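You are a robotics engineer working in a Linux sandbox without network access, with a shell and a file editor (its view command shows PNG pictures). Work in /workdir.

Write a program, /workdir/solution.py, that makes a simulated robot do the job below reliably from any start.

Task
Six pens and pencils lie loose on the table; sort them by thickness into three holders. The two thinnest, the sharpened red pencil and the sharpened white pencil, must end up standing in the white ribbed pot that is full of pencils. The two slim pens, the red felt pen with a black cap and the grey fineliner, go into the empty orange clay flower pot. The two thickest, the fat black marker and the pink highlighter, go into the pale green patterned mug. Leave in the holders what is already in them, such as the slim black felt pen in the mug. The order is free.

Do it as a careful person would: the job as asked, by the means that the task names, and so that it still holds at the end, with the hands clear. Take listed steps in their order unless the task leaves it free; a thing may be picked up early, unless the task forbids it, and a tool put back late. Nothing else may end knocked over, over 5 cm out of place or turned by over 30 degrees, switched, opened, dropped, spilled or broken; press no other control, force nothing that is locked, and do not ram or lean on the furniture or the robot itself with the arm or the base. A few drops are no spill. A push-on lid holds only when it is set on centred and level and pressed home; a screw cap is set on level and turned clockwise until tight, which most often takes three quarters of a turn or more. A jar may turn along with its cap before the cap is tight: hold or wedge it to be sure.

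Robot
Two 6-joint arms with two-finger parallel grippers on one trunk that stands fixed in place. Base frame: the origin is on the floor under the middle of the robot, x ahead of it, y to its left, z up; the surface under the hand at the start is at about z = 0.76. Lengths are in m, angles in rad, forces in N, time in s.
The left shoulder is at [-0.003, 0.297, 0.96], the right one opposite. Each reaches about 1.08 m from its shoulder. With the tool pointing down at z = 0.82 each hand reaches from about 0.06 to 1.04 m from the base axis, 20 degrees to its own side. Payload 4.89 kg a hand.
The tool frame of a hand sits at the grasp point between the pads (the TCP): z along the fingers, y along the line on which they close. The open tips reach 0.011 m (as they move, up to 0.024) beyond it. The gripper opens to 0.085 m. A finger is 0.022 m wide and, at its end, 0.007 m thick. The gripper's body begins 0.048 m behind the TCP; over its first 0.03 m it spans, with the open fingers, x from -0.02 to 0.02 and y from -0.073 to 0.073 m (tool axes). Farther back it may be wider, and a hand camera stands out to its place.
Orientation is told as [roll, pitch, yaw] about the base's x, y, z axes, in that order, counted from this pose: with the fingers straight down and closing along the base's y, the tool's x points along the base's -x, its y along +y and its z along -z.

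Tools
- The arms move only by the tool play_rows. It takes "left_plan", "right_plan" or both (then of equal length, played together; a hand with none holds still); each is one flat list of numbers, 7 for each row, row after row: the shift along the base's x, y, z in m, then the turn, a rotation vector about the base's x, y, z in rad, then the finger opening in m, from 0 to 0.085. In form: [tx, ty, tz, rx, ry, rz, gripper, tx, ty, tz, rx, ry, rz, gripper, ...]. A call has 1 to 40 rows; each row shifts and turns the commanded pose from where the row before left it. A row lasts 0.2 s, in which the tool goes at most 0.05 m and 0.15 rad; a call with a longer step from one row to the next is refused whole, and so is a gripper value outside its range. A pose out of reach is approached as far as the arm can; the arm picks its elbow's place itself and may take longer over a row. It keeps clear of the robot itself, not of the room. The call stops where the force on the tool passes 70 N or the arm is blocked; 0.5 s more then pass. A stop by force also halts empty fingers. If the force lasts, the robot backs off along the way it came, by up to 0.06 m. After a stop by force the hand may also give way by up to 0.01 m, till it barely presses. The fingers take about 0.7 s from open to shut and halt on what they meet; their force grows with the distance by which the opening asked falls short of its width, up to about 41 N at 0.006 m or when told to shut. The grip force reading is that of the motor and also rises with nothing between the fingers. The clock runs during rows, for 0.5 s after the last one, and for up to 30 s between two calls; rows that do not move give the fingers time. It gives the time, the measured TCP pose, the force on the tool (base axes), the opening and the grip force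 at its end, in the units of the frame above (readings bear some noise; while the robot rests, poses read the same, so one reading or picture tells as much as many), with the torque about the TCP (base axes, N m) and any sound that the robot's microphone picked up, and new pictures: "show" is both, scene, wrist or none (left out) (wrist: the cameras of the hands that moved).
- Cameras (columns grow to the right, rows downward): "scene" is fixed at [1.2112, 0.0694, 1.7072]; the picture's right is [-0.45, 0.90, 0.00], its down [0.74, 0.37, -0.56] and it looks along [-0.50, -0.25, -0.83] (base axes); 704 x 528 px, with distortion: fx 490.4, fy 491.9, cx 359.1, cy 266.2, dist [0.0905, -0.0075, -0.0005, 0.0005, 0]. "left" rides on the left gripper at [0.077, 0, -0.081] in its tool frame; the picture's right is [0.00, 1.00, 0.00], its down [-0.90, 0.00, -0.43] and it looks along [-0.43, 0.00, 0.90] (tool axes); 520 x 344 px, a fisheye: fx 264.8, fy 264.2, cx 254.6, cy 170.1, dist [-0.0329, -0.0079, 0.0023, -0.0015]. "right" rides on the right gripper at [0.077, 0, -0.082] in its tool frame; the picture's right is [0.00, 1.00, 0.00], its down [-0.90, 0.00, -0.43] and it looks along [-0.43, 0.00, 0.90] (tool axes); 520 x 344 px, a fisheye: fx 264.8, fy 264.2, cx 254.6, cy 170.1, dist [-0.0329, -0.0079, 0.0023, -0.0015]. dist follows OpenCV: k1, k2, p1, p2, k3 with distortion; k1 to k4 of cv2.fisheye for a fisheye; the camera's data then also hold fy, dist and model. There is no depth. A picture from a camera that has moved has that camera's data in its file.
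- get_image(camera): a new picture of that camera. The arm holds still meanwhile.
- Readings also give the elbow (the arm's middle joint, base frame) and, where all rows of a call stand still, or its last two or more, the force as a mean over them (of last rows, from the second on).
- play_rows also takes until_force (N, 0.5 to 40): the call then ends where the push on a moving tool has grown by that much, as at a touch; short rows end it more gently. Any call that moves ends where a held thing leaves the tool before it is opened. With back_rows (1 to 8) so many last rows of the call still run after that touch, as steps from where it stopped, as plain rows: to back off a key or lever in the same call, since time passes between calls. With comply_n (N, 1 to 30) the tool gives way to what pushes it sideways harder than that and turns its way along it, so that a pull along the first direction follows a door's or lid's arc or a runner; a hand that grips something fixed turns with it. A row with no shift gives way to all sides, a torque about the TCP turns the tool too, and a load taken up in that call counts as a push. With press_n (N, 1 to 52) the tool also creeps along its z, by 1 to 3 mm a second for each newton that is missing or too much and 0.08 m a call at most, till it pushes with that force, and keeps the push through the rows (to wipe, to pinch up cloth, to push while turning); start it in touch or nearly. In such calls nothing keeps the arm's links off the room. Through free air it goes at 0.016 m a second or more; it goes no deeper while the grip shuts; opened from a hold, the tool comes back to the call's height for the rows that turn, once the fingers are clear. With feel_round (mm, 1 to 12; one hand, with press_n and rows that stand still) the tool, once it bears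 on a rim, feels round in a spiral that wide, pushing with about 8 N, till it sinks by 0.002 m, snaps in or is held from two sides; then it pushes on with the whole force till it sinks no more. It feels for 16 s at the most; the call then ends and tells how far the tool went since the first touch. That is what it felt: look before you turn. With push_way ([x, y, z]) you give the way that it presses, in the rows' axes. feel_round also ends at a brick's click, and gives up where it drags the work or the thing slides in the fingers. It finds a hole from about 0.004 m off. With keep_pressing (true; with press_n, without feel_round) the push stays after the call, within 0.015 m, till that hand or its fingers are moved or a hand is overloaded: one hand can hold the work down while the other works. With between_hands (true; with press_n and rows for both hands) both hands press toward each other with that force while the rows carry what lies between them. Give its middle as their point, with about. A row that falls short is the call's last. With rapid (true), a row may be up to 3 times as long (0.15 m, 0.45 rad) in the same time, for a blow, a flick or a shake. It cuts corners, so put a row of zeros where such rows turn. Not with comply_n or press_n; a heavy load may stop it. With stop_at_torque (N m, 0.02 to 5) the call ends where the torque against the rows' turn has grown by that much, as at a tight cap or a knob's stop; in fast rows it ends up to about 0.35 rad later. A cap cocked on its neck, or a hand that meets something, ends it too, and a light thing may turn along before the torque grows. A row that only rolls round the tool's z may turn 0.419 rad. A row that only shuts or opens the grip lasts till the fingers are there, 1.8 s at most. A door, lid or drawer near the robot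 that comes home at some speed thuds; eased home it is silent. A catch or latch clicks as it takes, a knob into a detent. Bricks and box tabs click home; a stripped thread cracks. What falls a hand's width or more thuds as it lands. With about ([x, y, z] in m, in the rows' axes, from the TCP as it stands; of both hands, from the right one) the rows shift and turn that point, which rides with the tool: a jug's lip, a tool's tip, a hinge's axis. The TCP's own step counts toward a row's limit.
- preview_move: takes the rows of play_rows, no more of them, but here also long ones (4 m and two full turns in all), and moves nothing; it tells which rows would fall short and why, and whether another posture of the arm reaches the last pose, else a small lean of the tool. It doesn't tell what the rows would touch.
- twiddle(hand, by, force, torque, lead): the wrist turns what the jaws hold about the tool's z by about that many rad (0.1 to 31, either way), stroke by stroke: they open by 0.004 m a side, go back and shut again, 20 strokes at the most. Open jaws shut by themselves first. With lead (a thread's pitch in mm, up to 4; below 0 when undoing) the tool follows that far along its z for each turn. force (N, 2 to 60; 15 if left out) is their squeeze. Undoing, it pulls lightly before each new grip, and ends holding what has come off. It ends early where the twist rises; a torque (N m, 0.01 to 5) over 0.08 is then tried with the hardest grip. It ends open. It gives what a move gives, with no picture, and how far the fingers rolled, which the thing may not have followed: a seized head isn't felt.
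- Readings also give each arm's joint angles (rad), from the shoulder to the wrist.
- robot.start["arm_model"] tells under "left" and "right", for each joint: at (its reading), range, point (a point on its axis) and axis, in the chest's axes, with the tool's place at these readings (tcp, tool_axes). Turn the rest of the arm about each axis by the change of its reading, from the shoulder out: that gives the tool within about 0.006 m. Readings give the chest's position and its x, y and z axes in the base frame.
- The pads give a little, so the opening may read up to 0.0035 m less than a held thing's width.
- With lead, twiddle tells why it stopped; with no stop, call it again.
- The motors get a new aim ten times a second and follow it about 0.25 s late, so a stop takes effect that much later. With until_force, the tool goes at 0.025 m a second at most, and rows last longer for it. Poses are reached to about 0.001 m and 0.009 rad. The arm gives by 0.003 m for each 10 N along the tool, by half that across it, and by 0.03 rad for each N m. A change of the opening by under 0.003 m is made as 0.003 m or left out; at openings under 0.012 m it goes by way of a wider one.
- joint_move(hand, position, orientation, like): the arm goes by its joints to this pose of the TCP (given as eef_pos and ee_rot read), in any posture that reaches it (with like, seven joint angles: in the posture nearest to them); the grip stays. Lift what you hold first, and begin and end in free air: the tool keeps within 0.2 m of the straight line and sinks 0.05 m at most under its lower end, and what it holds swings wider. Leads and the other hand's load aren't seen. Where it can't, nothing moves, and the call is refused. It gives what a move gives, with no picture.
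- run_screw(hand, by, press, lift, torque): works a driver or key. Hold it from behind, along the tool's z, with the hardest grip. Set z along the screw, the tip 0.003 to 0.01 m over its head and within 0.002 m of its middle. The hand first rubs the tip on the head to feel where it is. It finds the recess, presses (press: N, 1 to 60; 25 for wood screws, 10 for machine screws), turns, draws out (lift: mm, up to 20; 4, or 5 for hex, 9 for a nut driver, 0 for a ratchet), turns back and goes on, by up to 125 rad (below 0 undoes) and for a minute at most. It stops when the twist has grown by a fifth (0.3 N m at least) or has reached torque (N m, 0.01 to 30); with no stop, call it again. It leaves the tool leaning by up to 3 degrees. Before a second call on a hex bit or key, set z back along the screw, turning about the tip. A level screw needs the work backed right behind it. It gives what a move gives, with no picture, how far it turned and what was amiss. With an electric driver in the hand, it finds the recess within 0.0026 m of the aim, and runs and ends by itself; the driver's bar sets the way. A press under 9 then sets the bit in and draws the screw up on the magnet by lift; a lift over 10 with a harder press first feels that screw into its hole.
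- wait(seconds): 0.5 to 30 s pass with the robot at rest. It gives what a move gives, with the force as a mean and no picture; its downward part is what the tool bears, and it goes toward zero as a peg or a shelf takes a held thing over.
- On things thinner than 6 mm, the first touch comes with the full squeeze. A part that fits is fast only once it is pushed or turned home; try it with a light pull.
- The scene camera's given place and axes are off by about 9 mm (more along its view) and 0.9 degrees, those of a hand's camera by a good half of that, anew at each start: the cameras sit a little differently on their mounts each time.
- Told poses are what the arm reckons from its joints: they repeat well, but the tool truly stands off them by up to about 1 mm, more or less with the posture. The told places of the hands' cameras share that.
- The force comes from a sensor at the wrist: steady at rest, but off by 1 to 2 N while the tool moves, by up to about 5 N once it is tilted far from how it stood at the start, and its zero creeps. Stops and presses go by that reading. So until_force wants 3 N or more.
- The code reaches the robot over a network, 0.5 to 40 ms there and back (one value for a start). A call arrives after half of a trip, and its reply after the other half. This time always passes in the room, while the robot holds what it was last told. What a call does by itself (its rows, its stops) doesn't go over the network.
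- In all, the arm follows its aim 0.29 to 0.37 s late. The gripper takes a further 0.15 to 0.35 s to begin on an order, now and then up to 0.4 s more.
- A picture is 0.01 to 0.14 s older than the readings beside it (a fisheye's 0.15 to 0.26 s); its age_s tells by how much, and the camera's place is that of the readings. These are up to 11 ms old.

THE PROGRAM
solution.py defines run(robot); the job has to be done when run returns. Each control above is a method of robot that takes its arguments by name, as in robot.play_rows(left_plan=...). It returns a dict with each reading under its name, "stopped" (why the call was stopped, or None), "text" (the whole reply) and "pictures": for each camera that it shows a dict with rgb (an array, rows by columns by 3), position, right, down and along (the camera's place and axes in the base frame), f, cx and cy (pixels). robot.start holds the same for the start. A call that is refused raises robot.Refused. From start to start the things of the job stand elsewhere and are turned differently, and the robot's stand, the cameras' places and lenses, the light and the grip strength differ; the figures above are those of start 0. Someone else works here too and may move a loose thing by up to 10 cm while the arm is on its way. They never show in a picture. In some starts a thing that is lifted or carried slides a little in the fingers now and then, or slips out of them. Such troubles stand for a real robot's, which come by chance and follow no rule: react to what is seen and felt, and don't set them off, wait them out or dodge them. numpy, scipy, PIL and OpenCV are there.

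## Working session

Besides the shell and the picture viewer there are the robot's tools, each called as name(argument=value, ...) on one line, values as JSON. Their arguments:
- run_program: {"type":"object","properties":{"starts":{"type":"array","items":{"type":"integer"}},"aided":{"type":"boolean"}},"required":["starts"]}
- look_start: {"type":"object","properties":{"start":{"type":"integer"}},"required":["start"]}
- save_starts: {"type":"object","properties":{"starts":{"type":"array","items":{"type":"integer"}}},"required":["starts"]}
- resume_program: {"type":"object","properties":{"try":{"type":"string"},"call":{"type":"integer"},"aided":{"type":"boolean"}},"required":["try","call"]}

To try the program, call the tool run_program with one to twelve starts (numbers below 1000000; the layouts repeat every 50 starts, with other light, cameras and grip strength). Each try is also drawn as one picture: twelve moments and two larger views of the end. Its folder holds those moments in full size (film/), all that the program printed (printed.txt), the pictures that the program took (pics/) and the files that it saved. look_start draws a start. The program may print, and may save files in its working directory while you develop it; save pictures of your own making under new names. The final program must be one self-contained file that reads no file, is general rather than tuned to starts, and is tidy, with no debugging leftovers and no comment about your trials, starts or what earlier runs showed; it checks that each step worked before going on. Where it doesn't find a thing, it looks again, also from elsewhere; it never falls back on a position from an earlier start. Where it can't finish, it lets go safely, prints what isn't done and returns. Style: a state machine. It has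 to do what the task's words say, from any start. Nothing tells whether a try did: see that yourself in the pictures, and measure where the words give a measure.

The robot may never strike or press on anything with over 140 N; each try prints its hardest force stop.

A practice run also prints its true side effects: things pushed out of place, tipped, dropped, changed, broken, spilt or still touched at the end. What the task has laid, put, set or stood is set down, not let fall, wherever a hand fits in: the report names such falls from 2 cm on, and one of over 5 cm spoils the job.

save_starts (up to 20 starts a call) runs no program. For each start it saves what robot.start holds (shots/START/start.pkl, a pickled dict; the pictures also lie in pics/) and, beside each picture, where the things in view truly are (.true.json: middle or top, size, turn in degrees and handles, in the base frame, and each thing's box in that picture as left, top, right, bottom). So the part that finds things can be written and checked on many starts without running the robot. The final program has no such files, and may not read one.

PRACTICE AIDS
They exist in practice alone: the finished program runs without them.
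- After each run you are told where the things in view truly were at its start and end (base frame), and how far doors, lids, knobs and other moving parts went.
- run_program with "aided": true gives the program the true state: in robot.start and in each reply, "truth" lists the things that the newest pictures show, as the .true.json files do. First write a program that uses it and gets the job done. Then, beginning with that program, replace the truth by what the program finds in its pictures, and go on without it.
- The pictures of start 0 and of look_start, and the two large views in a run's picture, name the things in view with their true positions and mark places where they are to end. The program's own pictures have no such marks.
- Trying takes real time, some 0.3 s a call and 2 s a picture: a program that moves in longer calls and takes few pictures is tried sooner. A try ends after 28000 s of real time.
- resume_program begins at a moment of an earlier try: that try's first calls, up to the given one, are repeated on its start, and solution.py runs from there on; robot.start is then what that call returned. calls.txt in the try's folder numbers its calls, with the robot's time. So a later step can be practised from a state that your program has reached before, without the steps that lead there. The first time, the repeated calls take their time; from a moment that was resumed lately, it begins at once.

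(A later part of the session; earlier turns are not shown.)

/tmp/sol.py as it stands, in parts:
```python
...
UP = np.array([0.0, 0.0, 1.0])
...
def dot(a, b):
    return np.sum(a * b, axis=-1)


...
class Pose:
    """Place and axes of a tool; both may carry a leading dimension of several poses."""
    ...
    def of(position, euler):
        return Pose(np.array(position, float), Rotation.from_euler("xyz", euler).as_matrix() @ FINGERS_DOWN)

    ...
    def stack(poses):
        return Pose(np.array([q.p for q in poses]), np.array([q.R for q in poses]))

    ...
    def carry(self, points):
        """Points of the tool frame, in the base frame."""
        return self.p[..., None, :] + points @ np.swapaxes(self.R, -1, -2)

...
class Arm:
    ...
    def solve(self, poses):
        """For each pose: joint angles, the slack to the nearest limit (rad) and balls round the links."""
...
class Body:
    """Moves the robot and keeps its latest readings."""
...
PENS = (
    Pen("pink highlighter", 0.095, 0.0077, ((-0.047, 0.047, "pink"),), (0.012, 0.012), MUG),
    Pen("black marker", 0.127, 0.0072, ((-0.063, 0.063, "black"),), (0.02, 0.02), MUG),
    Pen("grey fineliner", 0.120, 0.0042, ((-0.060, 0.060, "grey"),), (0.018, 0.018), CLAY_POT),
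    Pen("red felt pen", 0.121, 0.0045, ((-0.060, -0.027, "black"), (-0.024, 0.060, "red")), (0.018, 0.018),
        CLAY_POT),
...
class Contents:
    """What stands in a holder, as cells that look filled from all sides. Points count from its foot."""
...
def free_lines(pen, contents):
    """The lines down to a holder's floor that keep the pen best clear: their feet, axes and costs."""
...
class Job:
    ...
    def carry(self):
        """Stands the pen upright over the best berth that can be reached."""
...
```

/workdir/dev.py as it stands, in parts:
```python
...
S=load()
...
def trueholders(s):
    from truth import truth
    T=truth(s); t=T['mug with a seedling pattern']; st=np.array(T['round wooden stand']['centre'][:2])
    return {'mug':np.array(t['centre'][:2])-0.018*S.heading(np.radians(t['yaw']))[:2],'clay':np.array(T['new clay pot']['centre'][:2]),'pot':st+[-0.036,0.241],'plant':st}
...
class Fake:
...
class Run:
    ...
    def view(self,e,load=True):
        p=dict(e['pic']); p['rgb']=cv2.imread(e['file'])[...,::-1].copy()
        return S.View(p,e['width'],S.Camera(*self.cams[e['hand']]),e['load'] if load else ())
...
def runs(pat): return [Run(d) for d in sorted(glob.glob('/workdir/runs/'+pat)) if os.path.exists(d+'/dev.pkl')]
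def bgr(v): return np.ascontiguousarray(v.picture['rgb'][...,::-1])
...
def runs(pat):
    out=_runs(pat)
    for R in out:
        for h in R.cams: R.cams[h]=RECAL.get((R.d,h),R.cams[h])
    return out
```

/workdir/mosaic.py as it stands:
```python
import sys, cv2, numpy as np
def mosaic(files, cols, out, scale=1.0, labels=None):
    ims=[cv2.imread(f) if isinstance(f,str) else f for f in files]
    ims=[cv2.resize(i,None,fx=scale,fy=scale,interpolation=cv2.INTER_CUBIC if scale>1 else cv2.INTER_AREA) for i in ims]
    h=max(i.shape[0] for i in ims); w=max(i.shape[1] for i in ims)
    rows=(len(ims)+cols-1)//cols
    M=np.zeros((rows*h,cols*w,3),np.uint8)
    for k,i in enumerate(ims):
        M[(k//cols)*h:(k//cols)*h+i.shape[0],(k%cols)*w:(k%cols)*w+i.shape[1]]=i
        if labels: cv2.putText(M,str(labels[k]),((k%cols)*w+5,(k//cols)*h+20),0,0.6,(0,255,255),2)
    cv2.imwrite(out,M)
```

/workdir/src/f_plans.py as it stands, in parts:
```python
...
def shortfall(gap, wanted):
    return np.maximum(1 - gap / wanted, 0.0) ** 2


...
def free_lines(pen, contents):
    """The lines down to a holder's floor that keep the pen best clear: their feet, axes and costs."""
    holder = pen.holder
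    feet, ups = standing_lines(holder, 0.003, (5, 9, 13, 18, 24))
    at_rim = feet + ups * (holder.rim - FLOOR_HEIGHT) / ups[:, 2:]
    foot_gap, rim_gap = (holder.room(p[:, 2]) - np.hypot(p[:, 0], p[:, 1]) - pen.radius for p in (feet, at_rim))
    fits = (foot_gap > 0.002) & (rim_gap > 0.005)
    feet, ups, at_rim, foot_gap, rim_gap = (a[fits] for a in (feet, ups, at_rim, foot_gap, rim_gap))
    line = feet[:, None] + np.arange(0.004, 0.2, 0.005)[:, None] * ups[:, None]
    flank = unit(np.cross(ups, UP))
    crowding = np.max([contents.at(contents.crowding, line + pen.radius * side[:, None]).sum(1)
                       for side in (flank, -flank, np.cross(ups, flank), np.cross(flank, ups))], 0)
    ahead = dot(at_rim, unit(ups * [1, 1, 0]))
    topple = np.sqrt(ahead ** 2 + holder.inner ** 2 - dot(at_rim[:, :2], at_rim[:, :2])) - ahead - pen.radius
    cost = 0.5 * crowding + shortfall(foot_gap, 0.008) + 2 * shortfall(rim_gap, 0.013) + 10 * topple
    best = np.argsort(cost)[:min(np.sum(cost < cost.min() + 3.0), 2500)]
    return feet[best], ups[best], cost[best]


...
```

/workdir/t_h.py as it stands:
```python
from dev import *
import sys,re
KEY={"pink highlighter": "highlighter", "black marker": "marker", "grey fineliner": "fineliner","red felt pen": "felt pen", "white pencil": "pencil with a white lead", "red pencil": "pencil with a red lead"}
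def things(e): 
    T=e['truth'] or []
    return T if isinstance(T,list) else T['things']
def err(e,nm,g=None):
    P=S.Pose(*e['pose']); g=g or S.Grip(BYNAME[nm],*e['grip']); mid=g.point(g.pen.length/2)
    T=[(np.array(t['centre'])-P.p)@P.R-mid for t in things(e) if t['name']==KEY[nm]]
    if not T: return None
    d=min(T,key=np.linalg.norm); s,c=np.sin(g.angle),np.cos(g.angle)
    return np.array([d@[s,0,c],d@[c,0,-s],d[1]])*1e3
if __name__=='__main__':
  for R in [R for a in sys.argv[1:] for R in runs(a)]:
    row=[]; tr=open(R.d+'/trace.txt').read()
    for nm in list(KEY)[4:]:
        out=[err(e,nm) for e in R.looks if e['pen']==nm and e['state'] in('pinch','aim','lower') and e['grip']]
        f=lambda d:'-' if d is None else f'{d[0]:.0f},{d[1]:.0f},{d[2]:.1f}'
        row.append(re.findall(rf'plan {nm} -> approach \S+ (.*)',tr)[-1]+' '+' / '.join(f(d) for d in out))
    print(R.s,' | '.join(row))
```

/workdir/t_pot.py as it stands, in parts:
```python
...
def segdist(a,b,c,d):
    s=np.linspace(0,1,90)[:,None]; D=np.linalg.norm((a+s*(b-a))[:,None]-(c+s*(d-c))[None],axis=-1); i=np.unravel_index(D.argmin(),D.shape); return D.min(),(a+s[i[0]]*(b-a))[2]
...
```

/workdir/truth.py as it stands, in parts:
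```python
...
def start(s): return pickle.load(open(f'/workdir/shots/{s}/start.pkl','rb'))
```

```bash
cd /workdir; cat > t_lines.py <<'E'
from t_h import *
from t_pot import segdist,SEG
def show(L,off,n=0):
    f,u,c=(a[n] for a in L); f=f+np.r_[off,0]
    D=min((*segdist(f,f+u*0.19,*SEG[k][:2]),k) for k in SEG)
    return f"({f[0]*1e3:.0f},{f[1]*1e3:.0f}) t{np.degrees(np.arccos(u[2])):.0f} a{np.degrees(np.arctan2(u[1],u[0])):.0f} c{c:.1f} gap{D[0]*1e3-7:.0f}"
def potcontents(R):
    A=[e for e in R.looks if e['pen']=='white pencil' and e['state']=='choose'][-5:]
    B=[e for e in R.looks if e['pen']=='white pencil' and e['state']=='confirm'][-5:]
    xy=[e for e in R.looks if e['pen']=='red pencil'][0]['stands']['white ribbed pot']
    C0=S.Contents(S.PENCIL_POT,xy,[R.view(e) for e in A]); C1=S.Contents(S.PENCIL_POT,xy,[R.view(e) for e in B],C0)
    return xy,C0,C1
if __name__=='__main__':
  for R in [R for a in sys.argv[1:] for R in runs(a)]:
    xy,C0,C1=potcontents(R); o=trueholders(R.s%50)['pot']
    print(R.s,'W',show(S.free_lines(S.PENS[4],C0),xy-o))
    L=S.free_lines(S.PENS[5],C1); az=np.degrees(np.arctan2(L[1][:,1],L[1][:,0]))//20; seen=[]
    for n in range(len(az)):
        if az[n] not in seen: seen.append(az[n]); print('    R',show(L,xy-o,n))
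        if len(seen)>3: break
E
python3 t_lines.py '012*'
```

```text
11 W (12,27) t9 a85 c1.6 gap3
    R (15,27) t9 a106 c3.3 gap4
    R (-6,33) t9 a42 c3.4 gap-2
    R (12,24) t9 a85 c3.4 gap3
    R (9,27) t9 a64 c3.4 gap3
18 W (6,24) t9 a64 c1.4 gap4
    R (-6,27) t9 a42 c3.0 gap2
    R (-3,27) t9 a64 c3.2 gap2
    R (-9,30) t9 a21 c3.2 gap-1
    R (-0,24) t9 a85 c3.3 gap3
30323 W (5,28) t9 a64 c1.3 gap2
    R (-7,31) t9 a42 c2.2 gap0
    R (-4,28) t9 a64 c2.2 gap1
    R (-10,31) t13 a33 c2.4 gap-2
    R (-1,31) t5 a90 c2.4 gap1
627 W (7,26) t9 a64 c1.2 gap4
    R (1,26) t9 a64 c2.0 gap3
    R (-5,29) t9 a42 c2.0 gap2
    R (-8,29) t13 a33 c2.1 gap-0
    R (4,26) t9 a85 c2.2 gap2
728 W (9,25) t9 a85 c1.7 gap4
    R (-3,28) t9 a64 c3.2 gap1
    R (-3,31) t5 a60 c3.2 gap2
    R (0,25) t9 a85 c3.4 gap3
    R (-9,28) t13 a33 c3.4 gap-0
9 W (5,25) t9 a64 c1.3 gap5
    R (-7,28) t9 a42 c2.6 gap2
    R (-10,28) t13 a33 c2.7 gap-1
    R (-1,25) t9 a64 c2.7 gap4
    R (-1,25) t9 a85 c2.8 gap3
```

```bash
cd /workdir; python3 - <<'E'
s=open('src/f_plans.py').read()
old=s[s.index("    ahead = dot(at_rim"):s.index("    best = np.argsort(cost)[:min")]
new='''    # Let go, a pen tips over until it meets the rim; if it meets it sidelong, it slides on along it.
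    ahead, sidelong = dot(at_rim, np.cross(UP, flank)), dot(at_rim, flank)
    topple = np.sqrt(holder.inner ** 2 - sidelong ** 2) - ahead - pen.radius
    cost = 0.5 * crowding + shortfall(foot_gap, 0.008) + 2 * shortfall(rim_gap, 0.013)
    cost += 10 * topple + 2.5 * (sidelong / holder.inner) ** 2
'''
s=s.replace(old,new); open('src/f_plans.py','w').write(s)
E
python3 -c "
import numpy as np
u=np.array([.3,0,.95]);UP=np.array([0,0,1.]);f=np.cross(u,UP);print(np.cross(UP,f))"; python3 t_lines.py '012*' | grep -A2 W
```

```text
[ 0.3  0.  -0. ]
11 W (9,27) t9 a64 c1.6 gap3
    R (9,27) t9 a85 c3.4 gap3
    R (9,27) t9 a64 c3.4 gap3
--
18 W (9,24) t9 a64 c1.4 gap4
    R (-0,24) t9 a85 c3.3 gap3
    R (-3,27) t9 a64 c3.5 gap2
--
30323 W (5,28) t9 a64 c1.3 gap2
    R (-1,31) t5 a90 c2.4 gap1
    R (-4,28) t9 a64 c2.5 gap1
--
627 W (7,26) t9 a64 c1.3 gap4
    R (1,26) t9 a64 c2.2 gap3
    R (4,26) t9 a85 c2.2 gap2
--
728 W (9,25) t9 a85 c1.7 gap4
    R (0,25) t9 a85 c3.4 gap3
    R (-3,28) t9 a64 c3.4 gap1
--
9 W (8,25) t9 a64 c1.3 gap5
    R (-1,25) t9 a85 c2.8 gap3
    R (-1,25) t9 a64 c2.9 gap4
```

```bash
cd /workdir; grep -c "" runs/009*/trace.txt | head -20; grep -H -E "approach .* -> (plan|recover)|recover" runs/0{09,10,11,12}*/trace.txt | head; ./build.sh dev; cat build.sh
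```

```text
runs/009_start1/trace.txt:57
runs/009_start10/trace.txt:57
runs/009_start11/trace.txt:57
runs/009_start12/trace.txt:57
runs/009_start3/trace.txt:57
runs/009_start5/trace.txt:57
runs/009_start6/trace.txt:57
runs/009_start7/trace.txt:57
runs/009_start8/trace.txt:57
runs/009_start9/trace.txt:57
runs/010_start18/trace.txt:[184|333s] lower red pencil -> recover (0.1s) short 208.8 F [ 0.8 -3.   0.7]
runs/010_start18/trace.txt:[184|333s] recover red pencil -> carry (0.0s) 
1577 solution.py
#!/bin/bash
cd /workdir; cat src/[a-h]_*.py > solution.py
[ "$1" = dev ] && cat src/z_dev.py >> solution.py
python -c "import ast;ast.parse(open('solution.py').read())" && wc -l solution.py
```

run_program(starts=[18,9,1031,2032,3033,4034,5035,6036,7037,8038,9039,10030], aided=true)

```text
start 18: the program did not end by itself; ended at 225 s after 130 calls; force stops 0; side effects: none; picture: runs/013_start18/film.png
truly, at the start (base frame, m): pencil with a red lead middle [0.537, 0.292, 0.764], turned 129.0 degrees; pencil pot top [0.849, 0.288, 0.767], turned -90.0 degrees; round wooden stand middle [0.885, 0.047, 0.787], turned -90.0 degrees; pencil with a white lead middle [0.61, 0.126, 0.763], turned 6.0 degrees; marker middle [0.414, -0.2, 0.767], turned -90.0 degrees; mug with a seedling pattern middle [0.947, -0.198, 0.809], turned -90.0 degrees; highlighter middle [0.394, -0.33, 0.768], turned -90.0 degrees; felt pen middle [0.405, 0.05, 0.765], turned -90.0 degrees; new clay pot middle [0.757, -0.465, 0.81], turned -4.0 degrees; fineliner middle [0.335, -0.07, 0.764], turned -90.0 degrees; front left viola flower middle [0.829, 0.051, 0.978], turned -90.0 degrees; lowest front viola flower middle [0.818, 0.031, 0.958], turned -90.0 degrees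; high middle viola flower middle [0.862, 0.03, 1.011], turned -90.0 degrees; right-hand viola flower middle [0.849, -0.008, 0.99], turned -90.0 degrees; low left viola flower middle [0.903, 0.114, 0.951], turned -90.0 degrees; scribbled paper sheet middle [0.569, -0.034, 0.76], its own corners [[0.489, 0.066, 0.76], [0.501, -0.143, 0.76], [0.649, -0.135, 0.76], [0.637, 0.075, 0.76]], 100% lying open
truly, at the end (base frame, m): pencil with a red lead middle [0.537, 0.292, 0.764], turned 129.0 degrees; pencil pot top [0.849, 0.288, 0.767], turned -90.0 degrees; round wooden stand middle [0.885, 0.047, 0.787], turned -90.0 degrees; pencil with a white lead middle [0.61, 0.126, 0.763], turned 6.0 degrees; marker middle [0.977, -0.185, 0.844], turned -71.0 degrees; mug with a seedling pattern middle [0.947, -0.198, 0.809], turned -90.0 degrees; highlighter middle [0.947, -0.189, 0.828], turned -12.0 degrees; felt pen middle [0.747, -0.436, 0.831], turned 15.0 degrees; new clay pot middle [0.757, -0.465, 0.81], turned -4.0 degrees; fineliner middle [0.725, -0.456, 0.831], turned 102.0 degrees; rubber mallet middle [0.32, -0.541, 0.779], turned -90.0 degrees; claw hammer middle [0.351, 0.775, 0.773], turned -90.0 degrees; rubber stamp middle [0.5, -0.6, 0.799], turned -90.0 degrees; ink pad middle [0.505, -0.507, 0.766], turned 0.0 degrees; ink pad lid middle [0.505, -0.433, 0.762], turned to 180.0 degrees (shut 0.0, open 180.0); twig plant label middle [0.613, 0.597, 0.766], turned -158.0 degrees
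truly, parts that move: ink pad lid turns from 0 (shut) to 180 (open) degrees: 180 at the start, 180 to 180 on the way, 180 at the end; front left nail slides from 0 (shut) to 20 (open) mm: 0 at the start, 0 to 0 on the way, 0 at the end; back left nail slides from 0 (shut) to 20 (open) mm: 0 at the start, 0 to 0 on the way, 0 at the end

start 9: the program ran to its end; ended at 426 s after 204 calls; force stops 0; side effects: none; picture: runs/013_start9/film.png
truly, at the start (base frame, m): pencil with a red lead middle [0.469, 0.495, 0.764], turned -163.0 degrees; pencil pot top [0.849, 0.338, 0.767], turned -90.0 degrees; round wooden stand middle [0.885, 0.097, 0.787], turned -90.0 degrees; pencil with a white lead middle [0.327, 0.311, 0.763], turned -55.0 degrees; marker middle [0.414, -0.15, 0.767], turned -90.0 degrees; mug with a seedling pattern middle [0.887, -0.093, 0.809], turned -163.0 degrees; highlighter middle [0.394, -0.28, 0.768], turned -90.0 degrees; felt pen middle [0.405, 0.1, 0.765], turned -90.0 degrees; new clay pot middle [0.848, -0.359, 0.81], turned -103.0 degrees; fineliner middle [0.335, -0.02, 0.764], turned -90.0 degrees; front left viola flower middle [0.829, 0.101, 0.978], turned -90.0 degrees; pencil with a black lead middle [0.812, 0.318, 0.834], turned 9.0 degrees; pencil with a dark grey lead middle [0.814, 0.327, 0.825], turned 13.0 degrees; hb graphite pencil middle [0.825, 0.3, 0.839], turned -130.0 degrees; pencil with a sky blue lead middle [0.82, 0.374, 0.843], turned 131.0 degrees; lowest front viola flower middle [0.818, 0.081, 0.958], turned -90.0 degrees
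truly, at the end (base frame, m): pencil with a red lead middle [0.856, 0.385, 0.844], turned -104.0 degrees; pencil pot top [0.849, 0.338, 0.767], turned -90.0 degrees; round wooden stand middle [0.885, 0.097, 0.787], turned -90.0 degrees; pencil with a white lead middle [0.862, 0.379, 0.831], turned 83.0 degrees; marker middle [0.909, -0.107, 0.844], turned 4.0 degrees; mug with a seedling pattern middle [0.887, -0.093, 0.809], turned -163.0 degrees; highlighter middle [0.91, -0.075, 0.81], turned -39.0 degrees; felt pen middle [0.851, -0.329, 0.831], turned 1.0 degrees; new clay pot middle [0.848, -0.359, 0.81], turned -103.0 degrees; fineliner middle [0.823, -0.372, 0.829], turned 119.0 degrees; rubber mallet middle [0.32, -0.491, 0.779], turned -90.0 degrees; rubber stamp middle [0.5, -0.55, 0.799], turned -90.0 degrees; claw hammer middle [0.351, 0.825, 0.773], turned -90.0 degrees; ink pad middle [0.505, -0.457, 0.766], turned 0.0 degrees; twig plant label middle [0.613, 0.647, 0.766], turned -158.0 degrees; ink pad lid middle [0.505, -0.383, 0.762], turned to 180.0 degrees (shut 0.0, open 180.0)
truly, parts that move: ink pad lid turns from 0 (shut) to 180 (open) degrees: 180 at the start, 180 to 180 on the way, 180 at the end; front left nail slides from 0 (shut) to 20 (open) mm: 0 at the start, 0 to 0 on the way, 0 at the end; front right nail slides from 0 (shut) to 20 (open) mm: 0 at the start, 0 to 0 on the way, 0 at the end
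states 63 tries [1, 1, 1, 1, 1, 1]

start 1031: the simulator could not run this start; take another

start 2032: the simulator could not run this start; take another

start 3033: the simulator could not run this start; take another

start 4034: the simulator could not run this start; take another

start 5035: the program ran to its end; ended at 521 s after 264 calls; force stops 0; side effects: none; picture: runs/013_start5035/film.png
truly, at the start (base frame, m): pencil with a red lead middle [0.672, 0.309, 0.764], turned -97.0 degrees; pencil pot top [0.849, 0.338, 0.767], turned -90.0 degrees; round wooden stand middle [0.885, 0.097, 0.787], turned -90.0 degrees; pencil with a white lead middle [0.252, 0.293, 0.763], turned -65.0 degrees; marker middle [0.414, -0.15, 0.767], turned -90.0 degrees; mug with a seedling pattern middle [0.793, -0.095, 0.809], turned 11.0 degrees; highlighter middle [0.394, -0.28, 0.768], turned -90.0 degrees; felt pen middle [0.405, 0.1, 0.765], turned -90.0 degrees; new clay pot middle [0.679, -0.428, 0.81], turned -48.0 degrees; fineliner middle [0.335, -0.02, 0.764], turned -90.0 degrees; front left viola flower middle [0.829, 0.102, 0.978], turned -90.0 degrees; lowest front viola flower middle [0.818, 0.081, 0.958], turned -90.0 degrees; high middle viola flower middle [0.862, 0.08, 1.011], turned -90.0 degrees; right-hand viola flower middle [0.849, 0.042, 0.99], turned -90.0 degrees; low left viola flower middle [0.903, 0.165, 0.951], turned -90.0 degrees; felt pen cap middle [0.74, -0.092, 0.861], turned -114.0 degrees
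truly, at the end (base frame, m): pencil with a red lead middle [0.859, 0.386, 0.852], turned 94.0 degrees; pencil pot top [0.849, 0.338, 0.767], turned -90.0 degrees; round wooden stand middle [0.885, 0.097, 0.787], turned -90.0 degrees; pencil with a white lead middle [0.853, 0.378, 0.828], turned 95.0 degrees; marker middle [0.772, -0.075, 0.844], turned 30.0 degrees; mug with a seedling pattern middle [0.793, -0.095, 0.809], turned 10.0 degrees; highlighter middle [0.798, -0.099, 0.826], turned -90.0 degrees; felt pen middle [0.677, -0.46, 0.831], turned 180.0 degrees; new clay pot middle [0.679, -0.428, 0.81], turned -48.0 degrees; fineliner middle [0.651, -0.412, 0.831], turned 45.0 degrees; rubber mallet middle [0.32, -0.491, 0.779], turned -90.0 degrees; rubber stamp middle [0.5, -0.55, 0.799], turned -90.0 degrees; claw hammer middle [0.351, 0.825, 0.773], turned -90.0 degrees; ink pad middle [0.505, -0.457, 0.766], turned 0.0 degrees; ink pad lid middle [0.505, -0.383, 0.762], turned to 180.0 degrees (shut 0.0, open 180.0); twig plant label middle [0.612, 0.648, 0.766], turned -158.0 degrees
truly, parts that move: ink pad lid turns from 0 (shut) to 180 (open) degrees: 180 at the start, 180 to 180 on the way, 180 at the end; front right nail slides from 0 (shut) to 20 (open) mm: 0 at the start, 0 to 0 on the way, 0 at the end
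states 63 tries [1, 1, 1, 1, 1, 1]

start 6036: the program ran to its end; ended at 424 s after 205 calls; force stops 0; side effects: none; picture: runs/013_start6036/film.png
truly, at the start (base frame, m): pencil with a red lead middle [0.467, 0.374, 0.764], turned 85.0 degrees; round wooden stand middle [0.885, 0.097, 0.787], turned -90.0 degrees; pencil with a white lead middle [0.44, 0.205, 0.763], turned 94.0 degrees; marker middle [0.414, -0.15, 0.767], turned -90.0 degrees; mug with a seedling pattern middle [0.851, -0.114, 0.809], turned 6.0 degrees; highlighter middle [0.394, -0.28, 0.768], turned -90.0 degrees; felt pen middle [0.405, 0.1, 0.765], turned -90.0 degrees; new clay pot middle [0.864, -0.365, 0.81], turned -59.0 degrees; fineliner middle [0.335, -0.02, 0.764], turned -90.0 degrees; front left viola flower middle [0.829, 0.102, 0.978], turned -90.0 degrees; pencil with a black lead middle [0.812, 0.318, 0.834], turned 9.0 degrees; pencil with a dark grey lead middle [0.814, 0.327, 0.825], turned 13.0 degrees; lowest front viola flower middle [0.818, 0.081, 0.958], turned -90.0 degrees; pencil with a sky blue lead middle [0.82, 0.374, 0.843], turned 131.0 degrees; hb graphite pencil middle [0.825, 0.3, 0.839], turned -130.0 degrees; pencil with a pale grey lead middle [0.852, 0.291, 0.846], turned 99.0 degrees
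truly, at the end (base frame, m): pencil with a red lead middle [0.862, 0.376, 0.833], turned 37.0 degrees; pencil pot top [0.849, 0.338, 0.767], turned -90.0 degrees; round wooden stand middle [0.885, 0.097, 0.787], turned -90.0 degrees; pencil with a white lead middle [0.873, 0.374, 0.831], turned 43.0 degrees; marker middle [0.84, -0.134, 0.844], turned -135.0 degrees; mug with a seedling pattern middle [0.851, -0.114, 0.809], turned 6.0 degrees; highlighter middle [0.853, -0.121, 0.823], turned -91.0 degrees; felt pen middle [0.857, -0.396, 0.831], turned 166.0 degrees; new clay pot middle [0.864, -0.365, 0.81], turned -59.0 degrees; fineliner middle [0.843, -0.346, 0.829], turned 46.0 degrees; rubber mallet middle [0.32, -0.491, 0.779], turned -90.0 degrees; rubber stamp middle [0.5, -0.55, 0.799], turned -90.0 degrees; claw hammer middle [0.351, 0.825, 0.773], turned -90.0 degrees; ink pad middle [0.505, -0.457, 0.766], turned 0.0 degrees; ink pad lid middle [0.505, -0.383, 0.762], turned to 180.0 degrees (shut 0.0, open 180.0); twig plant label middle [0.612, 0.648, 0.766], turned -158.0 degrees
truly, parts that move: ink pad lid turns from 0 (shut) to 180 (open) degrees: 180 at the start, 180 to 180 on the way, 180 at the end; front left nail slides from 0 (shut) to 20 (open) mm: 0 at the start, 0 to 0 on the way, 0 at the end; front right nail slides from 0 (shut) to 20 (open) mm: 0 at the start, 0 to 0 on the way, 0 at the end; back right nail slides from 0 (shut) to 20 (open) mm: 0 at the start, 0 to 0 on the way, 0 at the end; back left nail slides from 0 (shut) to 20 (open) mm: 0 at the start, 0 to 0 on the way, 0 at the end
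states 63 tries [1, 1, 1, 1, 1, 1]

start 7037: the simulator could not run this start; take another

start 8038: the program ran to its end; ended at 455 s after 214 calls; force stops 0; side effects: none; picture: runs/013_start8038/film.png
truly, at the start (base frame, m): pencil with a red lead middle [0.579, 0.357, 0.764], turned -21.0 degrees; pencil pot top [0.849, 0.288, 0.767], turned -90.0 degrees; round wooden stand middle [0.885, 0.047, 0.787], turned -90.0 degrees; pencil with a white lead middle [0.348, 0.358, 0.763], turned 148.0 degrees; marker middle [0.414, -0.2, 0.767], turned -90.0 degrees; mug with a seedling pattern middle [0.952, -0.182, 0.809], turned -100.0 degrees; highlighter middle [0.394, -0.33, 0.768], turned -90.0 degrees; felt pen middle [0.405, 0.05, 0.765], turned -90.0 degrees; new clay pot middle [0.687, -0.261, 0.81], turned -14.0 degrees; fineliner middle [0.335, -0.07, 0.764], turned -90.0 degrees; right-hand viola flower middle [0.849, -0.008, 0.99], turned -90.0 degrees; pencil with a black lead middle [0.812, 0.268, 0.834], turned 9.0 degrees; pencil with a sky blue lead middle [0.82, 0.324, 0.843], turned 131.0 degrees; pencil with a dark grey lead middle [0.814, 0.277, 0.825], turned 13.0 degrees; pencil with a violet lead middle [0.827, 0.328, 0.842], turned 112.0 degrees; lowest front viola flower middle [0.818, 0.031, 0.958], turned -90.0 degrees
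truly, at the end (base frame, m): pencil with a red lead middle [0.854, 0.332, 0.852], turned -101.0 degrees; pencil pot top [0.849, 0.288, 0.767], turned -90.0 degrees; round wooden stand middle [0.885, 0.047, 0.787], turned -90.0 degrees; pencil with a white lead middle [0.861, 0.329, 0.831], turned -91.0 degrees; marker middle [0.941, -0.175, 0.844], turned -30.0 degrees; mug with a seedling pattern middle [0.952, -0.182, 0.809], turned -100.0 degrees; highlighter middle [0.978, -0.165, 0.826], turned -76.0 degrees; felt pen middle [0.695, -0.231, 0.831], turned -14.0 degrees; new clay pot middle [0.687, -0.261, 0.81], turned -14.0 degrees; fineliner middle [0.657, -0.253, 0.83], turned 61.0 degrees; rubber mallet middle [0.32, -0.541, 0.779], turned -90.0 degrees; claw hammer middle [0.351, 0.775, 0.773], turned -90.0 degrees; rubber stamp middle [0.5, -0.6, 0.799], turned -90.0 degrees; ink pad middle [0.505, -0.507, 0.766], turned 0.0 degrees; ink pad lid middle [0.505, -0.433, 0.762], turned to 180.0 degrees (shut 0.0, open 180.0); twig plant label middle [0.613, 0.597, 0.766], turned -158.0 degrees
truly, parts that move: ink pad lid turns from 0 (shut) to 180 (open) degrees: 180 at the start, 180 to 180 on the way, 180 at the end; front left nail slides from 0 (shut) to 20 (open) mm: 0 at the start, 0 to 0 on the way, 0 at the end
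Trouble in pinch: the fingers did not find the table beside the pen
states 68 tries [1, 2, 1, 1, 1, 1]

start 9039: the program ran to its end; ended at 427 s after 203 calls; force stops 0; side effects: none; picture: runs/013_start9039/film.png
truly, at the start (base frame, m): pencil with a red lead middle [0.364, 0.238, 0.764], turned 87.0 degrees; pencil pot top [0.849, 0.288, 0.767], turned -90.0 degrees; round wooden stand middle [0.885, 0.047, 0.787], turned -90.0 degrees; pencil with a white lead middle [0.44, 0.184, 0.763], turned -43.0 degrees; marker middle [0.414, -0.2, 0.767], turned -90.0 degrees; mug with a seedling pattern middle [0.828, -0.152, 0.809], turned -145.0 degrees; highlighter middle [0.394, -0.33, 0.768], turned -90.0 degrees; felt pen middle [0.405, 0.05, 0.765], turned -90.0 degrees; new clay pot middle [0.763, -0.444, 0.81], turned -149.0 degrees; fineliner middle [0.335, -0.07, 0.764], turned -90.0 degrees; front left viola flower middle [0.829, 0.051, 0.978], turned -90.0 degrees; lowest front viola flower middle [0.818, 0.031, 0.958], turned -90.0 degrees; high middle viola flower middle [0.862, 0.03, 1.011], turned -90.0 degrees; right-hand viola flower middle [0.849, -0.008, 0.99], turned -90.0 degrees; scribbled paper sheet middle [0.569, -0.034, 0.76], its own corners [[0.489, 0.066, 0.76], [0.501, -0.143, 0.76], [0.649, -0.135, 0.76], [0.637, 0.075, 0.76]], 100% lying open; felt pen cap middle [0.357, 0.05, 0.765], turned -90.0 degrees
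truly, at the end (base frame, m): pencil with a red lead middle [0.859, 0.331, 0.852], turned 59.0 degrees; pencil pot top [0.849, 0.288, 0.767], turned -90.0 degrees; round wooden stand middle [0.885, 0.047, 0.787], turned -90.0 degrees; pencil with a white lead middle [0.865, 0.329, 0.832], turned 72.0 degrees; marker middle [0.823, -0.144, 0.844], turned -61.0 degrees; mug with a seedling pattern middle [0.828, -0.152, 0.809], turned -145.0 degrees; highlighter middle [0.862, -0.151, 0.825], turned -80.0 degrees; felt pen middle [0.764, -0.413, 0.831], turned 0.0 degrees; new clay pot middle [0.763, -0.444, 0.81], turned -149.0 degrees; fineliner middle [0.731, -0.436, 0.831], turned 103.0 degrees; rubber mallet middle [0.32, -0.541, 0.779], turned -90.0 degrees; claw hammer middle [0.351, 0.775, 0.773], turned -90.0 degrees; rubber stamp middle [0.5, -0.6, 0.799], turned -90.0 degrees; ink pad middle [0.505, -0.507, 0.766], turned 0.0 degrees; ink pad lid middle [0.505, -0.433, 0.762], turned to 180.0 degrees (shut 0.0, open 180.0); twig plant label middle [0.613, 0.597, 0.766], turned -158.0 degrees
truly, parts that move: ink pad lid turns from 0 (shut) to 180 (open) degrees: 180 at the start, 180 to 180 on the way, 180 at the end; front left nail slides from 0 (shut) to 20 (open) mm: 0 at the start, 0 to 0 on the way, 0 at the end; front right nail slides from 0 (shut) to 20 (open) mm: 0 at the start, 0 to 0 on the way, 0 at the end
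states 63 tries [1, 1, 1, 1, 1, 1]

start 10030: the program ran to its end; ended at 445 s after 203 calls; force stops 0; side effects: none; picture: runs/013_start10030/film.png
truly, at the start (base frame, m): pencil with a red lead middle [0.664, 0.256, 0.764], turned 56.0 degrees; pencil pot top [0.899, 0.288, 0.767], turned -90.0 degrees; round wooden stand middle [0.935, 0.047, 0.787], turned -90.0 degrees; pencil with a white lead middle [0.4, 0.106, 0.763], turned 15.0 degrees; marker middle [0.464, -0.2, 0.767], turned -90.0 degrees; mug with a seedling pattern middle [0.97, -0.153, 0.809], turned -43.0 degrees; highlighter middle [0.444, -0.33, 0.768], turned -90.0 degrees; felt pen middle [0.455, 0.05, 0.765], turned -90.0 degrees; new clay pot middle [0.734, -0.546, 0.81], turned 48.0 degrees; fineliner middle [0.385, -0.07, 0.764], turned -90.0 degrees; front left viola flower middle [0.879, 0.051, 0.978], turned -90.0 degrees; lowest front viola flower middle [0.868, 0.031, 0.958], turned -90.0 degrees; high middle viola flower middle [0.912, 0.03, 1.011], turned -90.0 degrees; right-hand viola flower middle [0.899, -0.008, 0.99], turned -90.0 degrees; mount board card middle [0.565, -0.31, 0.761], turned -87.0 degrees; felt pen cap middle [0.407, 0.05, 0.765], turned -90.0 degrees
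truly, at the end (base frame, m): pencil with a red lead middle [0.916, 0.334, 0.847], turned 48.0 degrees; pencil pot top [0.899, 0.288, 0.767], turned -90.0 degrees; round wooden stand middle [0.935, 0.047, 0.787], turned -90.0 degrees; pencil with a white lead middle [0.915, 0.32, 0.824], turned 42.0 degrees; marker middle [0.958, -0.156, 0.844], turned -15.0 degrees; mug with a seedling pattern middle [0.97, -0.153, 0.809], turned -43.0 degrees; highlighter middle [0.963, -0.132, 0.828], turned -14.0 degrees; felt pen middle [0.71, -0.525, 0.831], turned 44.0 degrees; new clay pot middle [0.734, -0.546, 0.81], turned 48.0 degrees; fineliner middle [0.72, -0.573, 0.83], turned 151.0 degrees; rubber mallet middle [0.37, -0.541, 0.779], turned -90.0 degrees; claw hammer middle [0.401, 0.775, 0.773], turned -90.0 degrees; rubber stamp middle [0.55, -0.6, 0.799], turned -90.0 degrees; ink pad middle [0.555, -0.507, 0.766], turned 0.0 degrees; ink pad lid middle [0.555, -0.433, 0.762], turned to 180.0 degrees (shut 0.0, open 180.0)
truly, parts that move: ink pad lid turns from 0 (shut) to 180 (open) degrees: 180 at the start, 180 to 180 on the way, 180 at the end; front left nail slides from 0 (shut) to 20 (open) mm: 0 at the start, 0 to 0 on the way, 0 at the end; kitchen scale tare button slides from 0 (shut) to 2 (open) mm: -0 at the start, -0 to -0 on the way, -0 at the end
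states 63 tries [1, 1, 1, 1, 1, 1]
```

```bash
cd /workdir; ls runs | grep 013; ls runs/013_start18; cat runs/013_start18/printed.txt | tail -5; tail -5 runs/013_start18/calls.txt; free -m; nproc; df -h /workdir /tmp | cat; du -sh runs
```

```text
013_start10030
013_start1031
013_start18
013_start2032
013_start3033
013_start4034
013_start5035
013_start6036
013_start7037
013_start8038
013_start9
013_start9039
calls.txt
film
film.png
pics
printed.txt
solution.py
126 219.1 s play_rows
127 219.1 s get_image
128 220.6 s play_rows
129 220.6 s get_image
130 224.7 s play_rows
               total        used        free      shared  buff/cache   available
Mem:            3984         340        3622          13         246        3643
Swap:              0           0           0
2
Filesystem      Size  Used Avail Use% Mounted on
/dev/vda        252G  3.2G   79G   4% /
/dev/vda        252G  3.2G   79G   4% /
1.6G	runs
```

```bash
cd /workdir; grep -n -B3 -A8 recover runs/013_start8038/trace.txt | cut -c1-200; cat runs/013_start5035/trace.txt | awk '{print $1,$2,$3,$4}' | tr '\n' ';' | cut -c1-2500; python3 t_pot.py '013*'
```

```text
12-[50|87s] choose black marker -> plan (0.0s) 
13-[50|87s] plan black marker -> approach (2.0s) right a38 end1 skew-0.14
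14-[55|96s] approach black marker -> pinch (0.2s) marker:1.02 marker:1.02
15:[56|97s] pinch black marker -> recover (0.0s) short None
16:[59|99s] recover black marker -> choose (0.1s) marker:1.01
17-[59|99s] choose black marker -> plan (0.0s) 
18-[59|99s] plan black marker -> approach (2.1s) right a45 end0 skew0.14
19-[64|110s] approach black marker -> pinch (0.3s) marker:1.02 marker:1.02
20-[69|116s] pinch black marker -> sight (0.0s) short -1.4
21-[71|121s] sight black marker -> carry (0.2s) give -0.2 y -0.8 m 0.91 rim 0.73 off 2.2
22-[72|124s] carry black marker -> aim (0.6s) cost 7.01 up [-0.   -0.09  1.  ]
23-[74|125s] aim black marker -> lower (0.1s) give -0.2 y -1.0 m 0.85
24-[75|132s] lower black marker -> release (0.0s) short 0.4
[17|21s] survey None ->;[23|35s] choose pink highlighter;[23|35s] plan pink highlighter;[28|43s] approach pink highlighter;[33|50s] pinch pink highlighter;[35|54s] sight pink highlighter;[36|56s] carry pink highlighter;[38|57s] aim pink highlighter;[40|66s] lower pink highlighter;[43|71s] release pink highlighter;[49|76s] confirm pink highlighter;[49|76s] choose black marker;[49|76s] plan black marker;[54|85s] approach black marker;[59|92s] pinch black marker;[61|97s] sight black marker;[62|101s] carry black marker;[64|102s] aim black marker;[65|109s] lower black marker;[68|114s] release black marker;[74|122s] confirm black marker;[80|129s] choose grey fineliner;[80|129s] plan grey fineliner;[85|137s] approach grey fineliner;[90|144s] pinch grey fineliner;[92|149s] sight grey fineliner;[93|153s] carry grey fineliner;[95|155s] aim grey fineliner;[96|162s] lower grey fineliner;[99|167s] release grey fineliner;[105|173s] confirm grey fineliner;[105|173s] choose red felt;[105|173s] plan red felt;[110|189s] approach red felt;[115|198s] pinch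 red felt;[117|202s] sight red felt;[118|206s] carry red felt;[120|208s] aim red felt;[121|216s] lower red felt;[124|222s] release red felt;[130|230s] confirm red felt;[151|304s] choose white pencil;[151|304s] plan white pencil;[156|319s] approach white pencil;[161|327s] pinch white pencil;[173|347s] sight white pencil;[174|352s] carry white pencil;[176|354s] aim white pencil;[178|365s] lower white pencil;[182|372s] release white pencil;[202|403s] confirm white pencil;[202|403s] choose red pencil;[202|403s] plan red pencil;[207|419s] approach red pencil;[212|427s] pinch red pencil;[224|446s] sight red pencil;[225|452s] carry red pencil;[227|454s] aim red pencil;[229|464s] lower red pencil;[233|471s] release red pencil;[263|514s] confirm red pencil;[263|514s] choose red pencil;[264|521s] finish red pencil;
10030 w (6,24) t13 a65 gap4 end30 c(16,32,64)  | r (-3,24) t13 a65 gap1 end24 c(17,46,87) 
5035 w (6,17) t13 a82 gap-1 end22 c(4,40,68)  | r (8,32) t5 a60 gap1 end14 c(10,48,92) 
6036 w (10,23) t13 a65 gap2 end14 c(24,36,71)  | r (1,27) t9 a64 gap3 end41 c(13,38,73) 
8038 w (13,27) t9 a85 gap4 end14 c(12,41,71)  | r (-0,24) t13 a82 gap-0 end14 c(5,44,92) 
9 w (12,25) t9 a85 gap4 end14 c(13,41,71)  | r (-0,25) t9 a85 gap3 end28 c(7,47,84) 
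9039 w (9,27) t9 a64 gap4 end10 c(16,41,72)  | r (0,27) t9 a64 gap3 end14 c(10,43,92) 
```

```bash
cd /workdir; dmesg 2>/dev/null | tail -5; sed -n 52,60p runs/013_start8038/calls.txt; python3 - <<'E'
from dev import *
R=runs('013_start8038')[0]
for c in R.calls[52:58]: print(c['n'],c['name'],c['state'],c['stopped'],c['reading']['clock'],c['reading']['right_eef_pos'],c['reading']['right_ee_rot'],c['reading']['right_contact_force'],c['reading']['right_joint angles'],c['text'])
E
grep pencil runs/013_start5035/trace.txt | grep rim; head -1 runs/013_start5035/trace.txt
```

```text
52 93.4 s get_image
53 94.9 s play_rows
54 94.9 s get_image
55 96.0 s play_rows
56 96.8 s play_rows
57 97.6 s play_rows
58 99.2 s play_rows
59 99.2 s get_image
60 107.0 s play_rows
53 play_rows approach None 94.9 [0.3449, -0.1988, 0.8097] [0.004, 0.913, 3.006] [-0.1, -0.9, -0.9] [0.675, 0.815, 0.0, 2.733, 4.273, 2.183, -2.569] None
[151|304s] choose white pencil -> plan (81.1s) rim 0.48 off 2.2
[173|347s] sight white pencil -> carry (1.3s) give 0.1 y -2.4 m 0.86 rim 0.51 off 12.7 rim 0.48 off 0.0
[202|403s] confirm white pencil -> choose (2.0s) rim 0.49 off 2.9 new 0.70
[224|446s] sight red pencil -> carry (1.5s) give -6.9 y -1.1 m 0.98 rim 0.43 off 10.0 rim 0.48 off 0.5
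[263|514s] confirm red pencil -> choose (2.7s) rim 0.47 off 2.7 new 0.79
[17|21s] survey None -> choose (5.7s) highlighter:1.01 marker:0.95 fineliner:0.73 pen:0.93 pencil:0.39 pencil:1.00 {'potted plant': [0.88, 0.1], 'clay pot': [0.679, -0.427], 'white ribbed pot': [0.852, 0.339], 'mug': [0.779, -0.089]}Traceback (most recent call last):
  File "<stdin>", line 3, in <module>
KeyError: 'clock'
```

```bash
cd /workdir; python3 - <<'E'
from dev import *
R=runs('013_start8038')[0]
for c in R.calls[52:58]:
    r=c['reading']
    if 'clock' in r: print(c['n'],c['name'],c['state'],c['stopped'],r['clock'],r['right_eef_pos'],r['right_ee_rot'],r['right_contact_force'],r['right_joint angles'],c['text'])
R=runs('013_start5035')[0]
print({h:(c[0]*1e3).round(1) for h,c in R.cams.items()})
L=[e for e in R.looks if e['state']=='survey']
mosaic([bgr(R.view(e)) for e in L[:4]]+[bgr(R.view(e)) for e in R.looks if e['pen']=='white pencil' and e['state']=='choose'][:5],3,'v/x.png',1)
E
sed -n 130,152p runs/013_start5035/calls.txt | tr '\n' ';'
```

```text
53 play_rows approach None 94.9 [0.3449, -0.1988, 0.8097] [0.004, 0.913, 3.006] [-0.1, -0.9, -0.9] [0.675, 0.815, 0.0, 2.733, 4.273, 2.183, -2.569] None
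55 play_rows approach None 96.0 [0.344, -0.198, 0.8063] [0.004, 0.913, 3.006] [-1.1, -1.3, -1.3] [0.679, 0.833, 0.0, 2.728, 4.283, 2.187, -2.566] None
56 play_rows pinch None 96.8 [0.344, -0.1981, 0.8062] [0.004, 0.913, 3.006] [-0.8, -1.3, -1.2] [0.679, 0.833, 0.0, 2.728, 4.283, 2.187, -2.566] None
57 play_rows recover None 97.6 [0.344, -0.1981, 0.8062] [0.004, 0.913, 3.006] [-0.9, -1.5, -1.3] [0.679, 0.833, 0.0, 2.728, 4.283, 2.187, -2.566] None
58 play_rows recover None 99.2 [0.3441, -0.1989, 0.9103] [0.003, 0.906, 3.007] [0.0, -1.6, -1.4] [0.674, 0.182, 0.0, 2.761, 3.662, 2.178, -2.567] None
{'left': array([  2. ,  -0.8, -13.3, -18.8,   6.9,   4.7]), 'right': array([ 0.7,  1.2,  3.6, -2.2,  8.4, -0.5])}
130 230.6 s get_image;131 234.7 s play_rows;132 238.9 s play_rows;133 239.2 s get_image;134 244.2 s play_rows;135 253.4 s get_image;136 284.9 s play_rows;137 285.7 s get_image;138 289.5 s play_rows;139 289.7 s get_image;140 291.9 s play_rows;141 292.2 s get_image;142 294.9 s play_rows;143 295.1 s get_image;144 297.4 s play_rows;145 297.6 s get_image;146 299.4 s play_rows;147 299.6 s get_image;148 301.7 s play_rows;149 302.3 s get_image;150 304.5 s play_rows;151 304.7 s get_image;152 315.3 s play_rows;
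```

View /workdir/v/x.png

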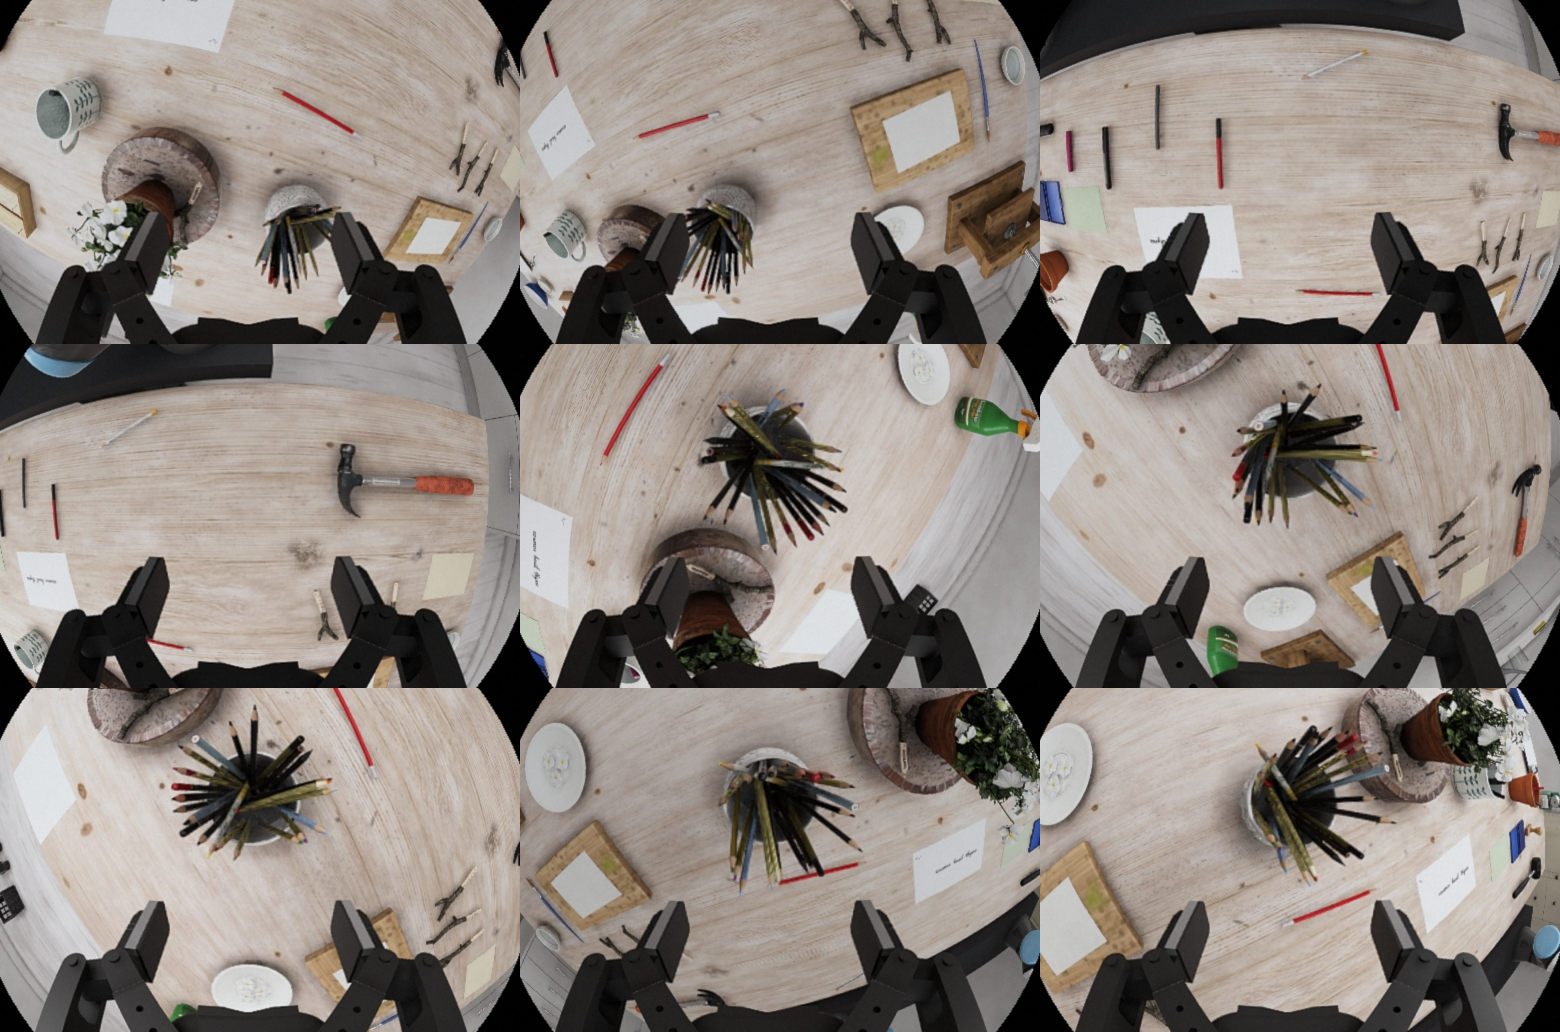

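```bash
cd /workdir; cat t_cal3.py | head -40; python3 - <<'E'
from dev import *
F=Fake(38); m=F.start['arm_model']['right']; print(np.array(m['range']))
B=S.Body(F); A=B.arms['right']
for z in (0.8097,0.8063,0.786):
    P=S.Pose.of([0.344,-0.198,z],[0.004,0.913,3.006]); a,s,l=A.solve(S.Pose.stack([P])); print(a,s); print(l[0])
    print(P.carry(np.array([[0.084,0,-0.094]])))
print(A.base)
E
grep -n -i "short" runs/013_start8038/printed.txt | head
```

```text
from t_h import *
OUT={}
for R in runs('009*')+runs('011*')+runs('010*'):
    for hand in('left','right'):
        L=[e for e in R.looks if e['state']=='survey' and e['hand']==hand][:4]
        old=R.cams[hand]; R.cams[hand]=(np.zeros(6),np.zeros(2)); c=S.calibrate([R.view(e) for e in L]); OUT[R.d,hand]=(c.mount,old[1])
pickle.dump(OUT,open('recal.pkl','wb'))
[[-2.9671  2.9671]
 [-1.6581  1.9548]
 [ 0.      0.    ]
 [ 0.0349  2.8623]
 [-1.1519  4.7648]
 [-2.9671  2.9671]
 [-3.0543  3.0543]]
[[ 0.6805  0.8123  2.7313  4.2663  2.1886 -2.5634]] [0.131]
[[ 0.1544 -0.1712  0.9577]
 [ 0.1309 -0.1678  0.976 ]
 [ 0.1252 -0.1947  0.9246]
 [ 0.0961 -0.2183  0.8916]
 [ 0.0786 -0.2325  0.8717]
 [ 0.1383 -0.2704  0.8916]
 [ 0.1805 -0.3225  0.8916]
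 [ 0.2043 -0.3032  0.9637]
 [ 0.2282 -0.2839  1.0359]
 [ 0.2639 -0.2549  1.1441]
 [ 0.2997 -0.2259  1.2523]]
[[ 0.3212 -0.1945  0.9336]]
[[ 0.6805  0.8306  2.7277  4.2811  2.1886 -2.5634]] [0.1346]
[[ 0.1544 -0.1712  0.9543]
 [ 0.1309 -0.1678  0.9726]
 [ 0.1252 -0.1947  0.9212]
 [ 0.0961 -0.2183  0.8882]
 [ 0.0786 -0.2325  0.8683]
 [ 0.1383 -0.2704  0.8882]
 [ 0.1805 -0.3225  0.8882]
 [ 0.2051 -0.3025  0.9599]
 [ 0.2298 -0.2825  1.0315]
 [ 0.2668 -0.2526  1.1391]
 [ 0.3038 -0.2226  1.2466]]
[[ 0.3212 -0.1945  0.9302]]
[[ 0.6805  0.9344  2.7035  4.3607  2.1886 -2.5634]] [0.1588]
[[ 0.1544 -0.1712  0.934 ]
 [ 0.1309 -0.1678  0.9523]
 [ 0.1252 -0.1947  0.9009]
 [ 0.0961 -0.2183  0.8679]
 [ 0.0786 -0.2325  0.848 ]
 [ 0.1383 -0.2704  0.8679]
 [ 0.1805 -0.3225  0.8679]
 [ 0.2095 -0.299   0.9368]
 [ 0.2385 -0.2755  1.0057]
 [ 0.2821 -0.2402  1.1091]
 [ 0.3256 -0.205   1.2126]]
[[ 0.3212 -0.1945  0.9099]]
[ 0.0599 -0.4201  0.96  ]
```

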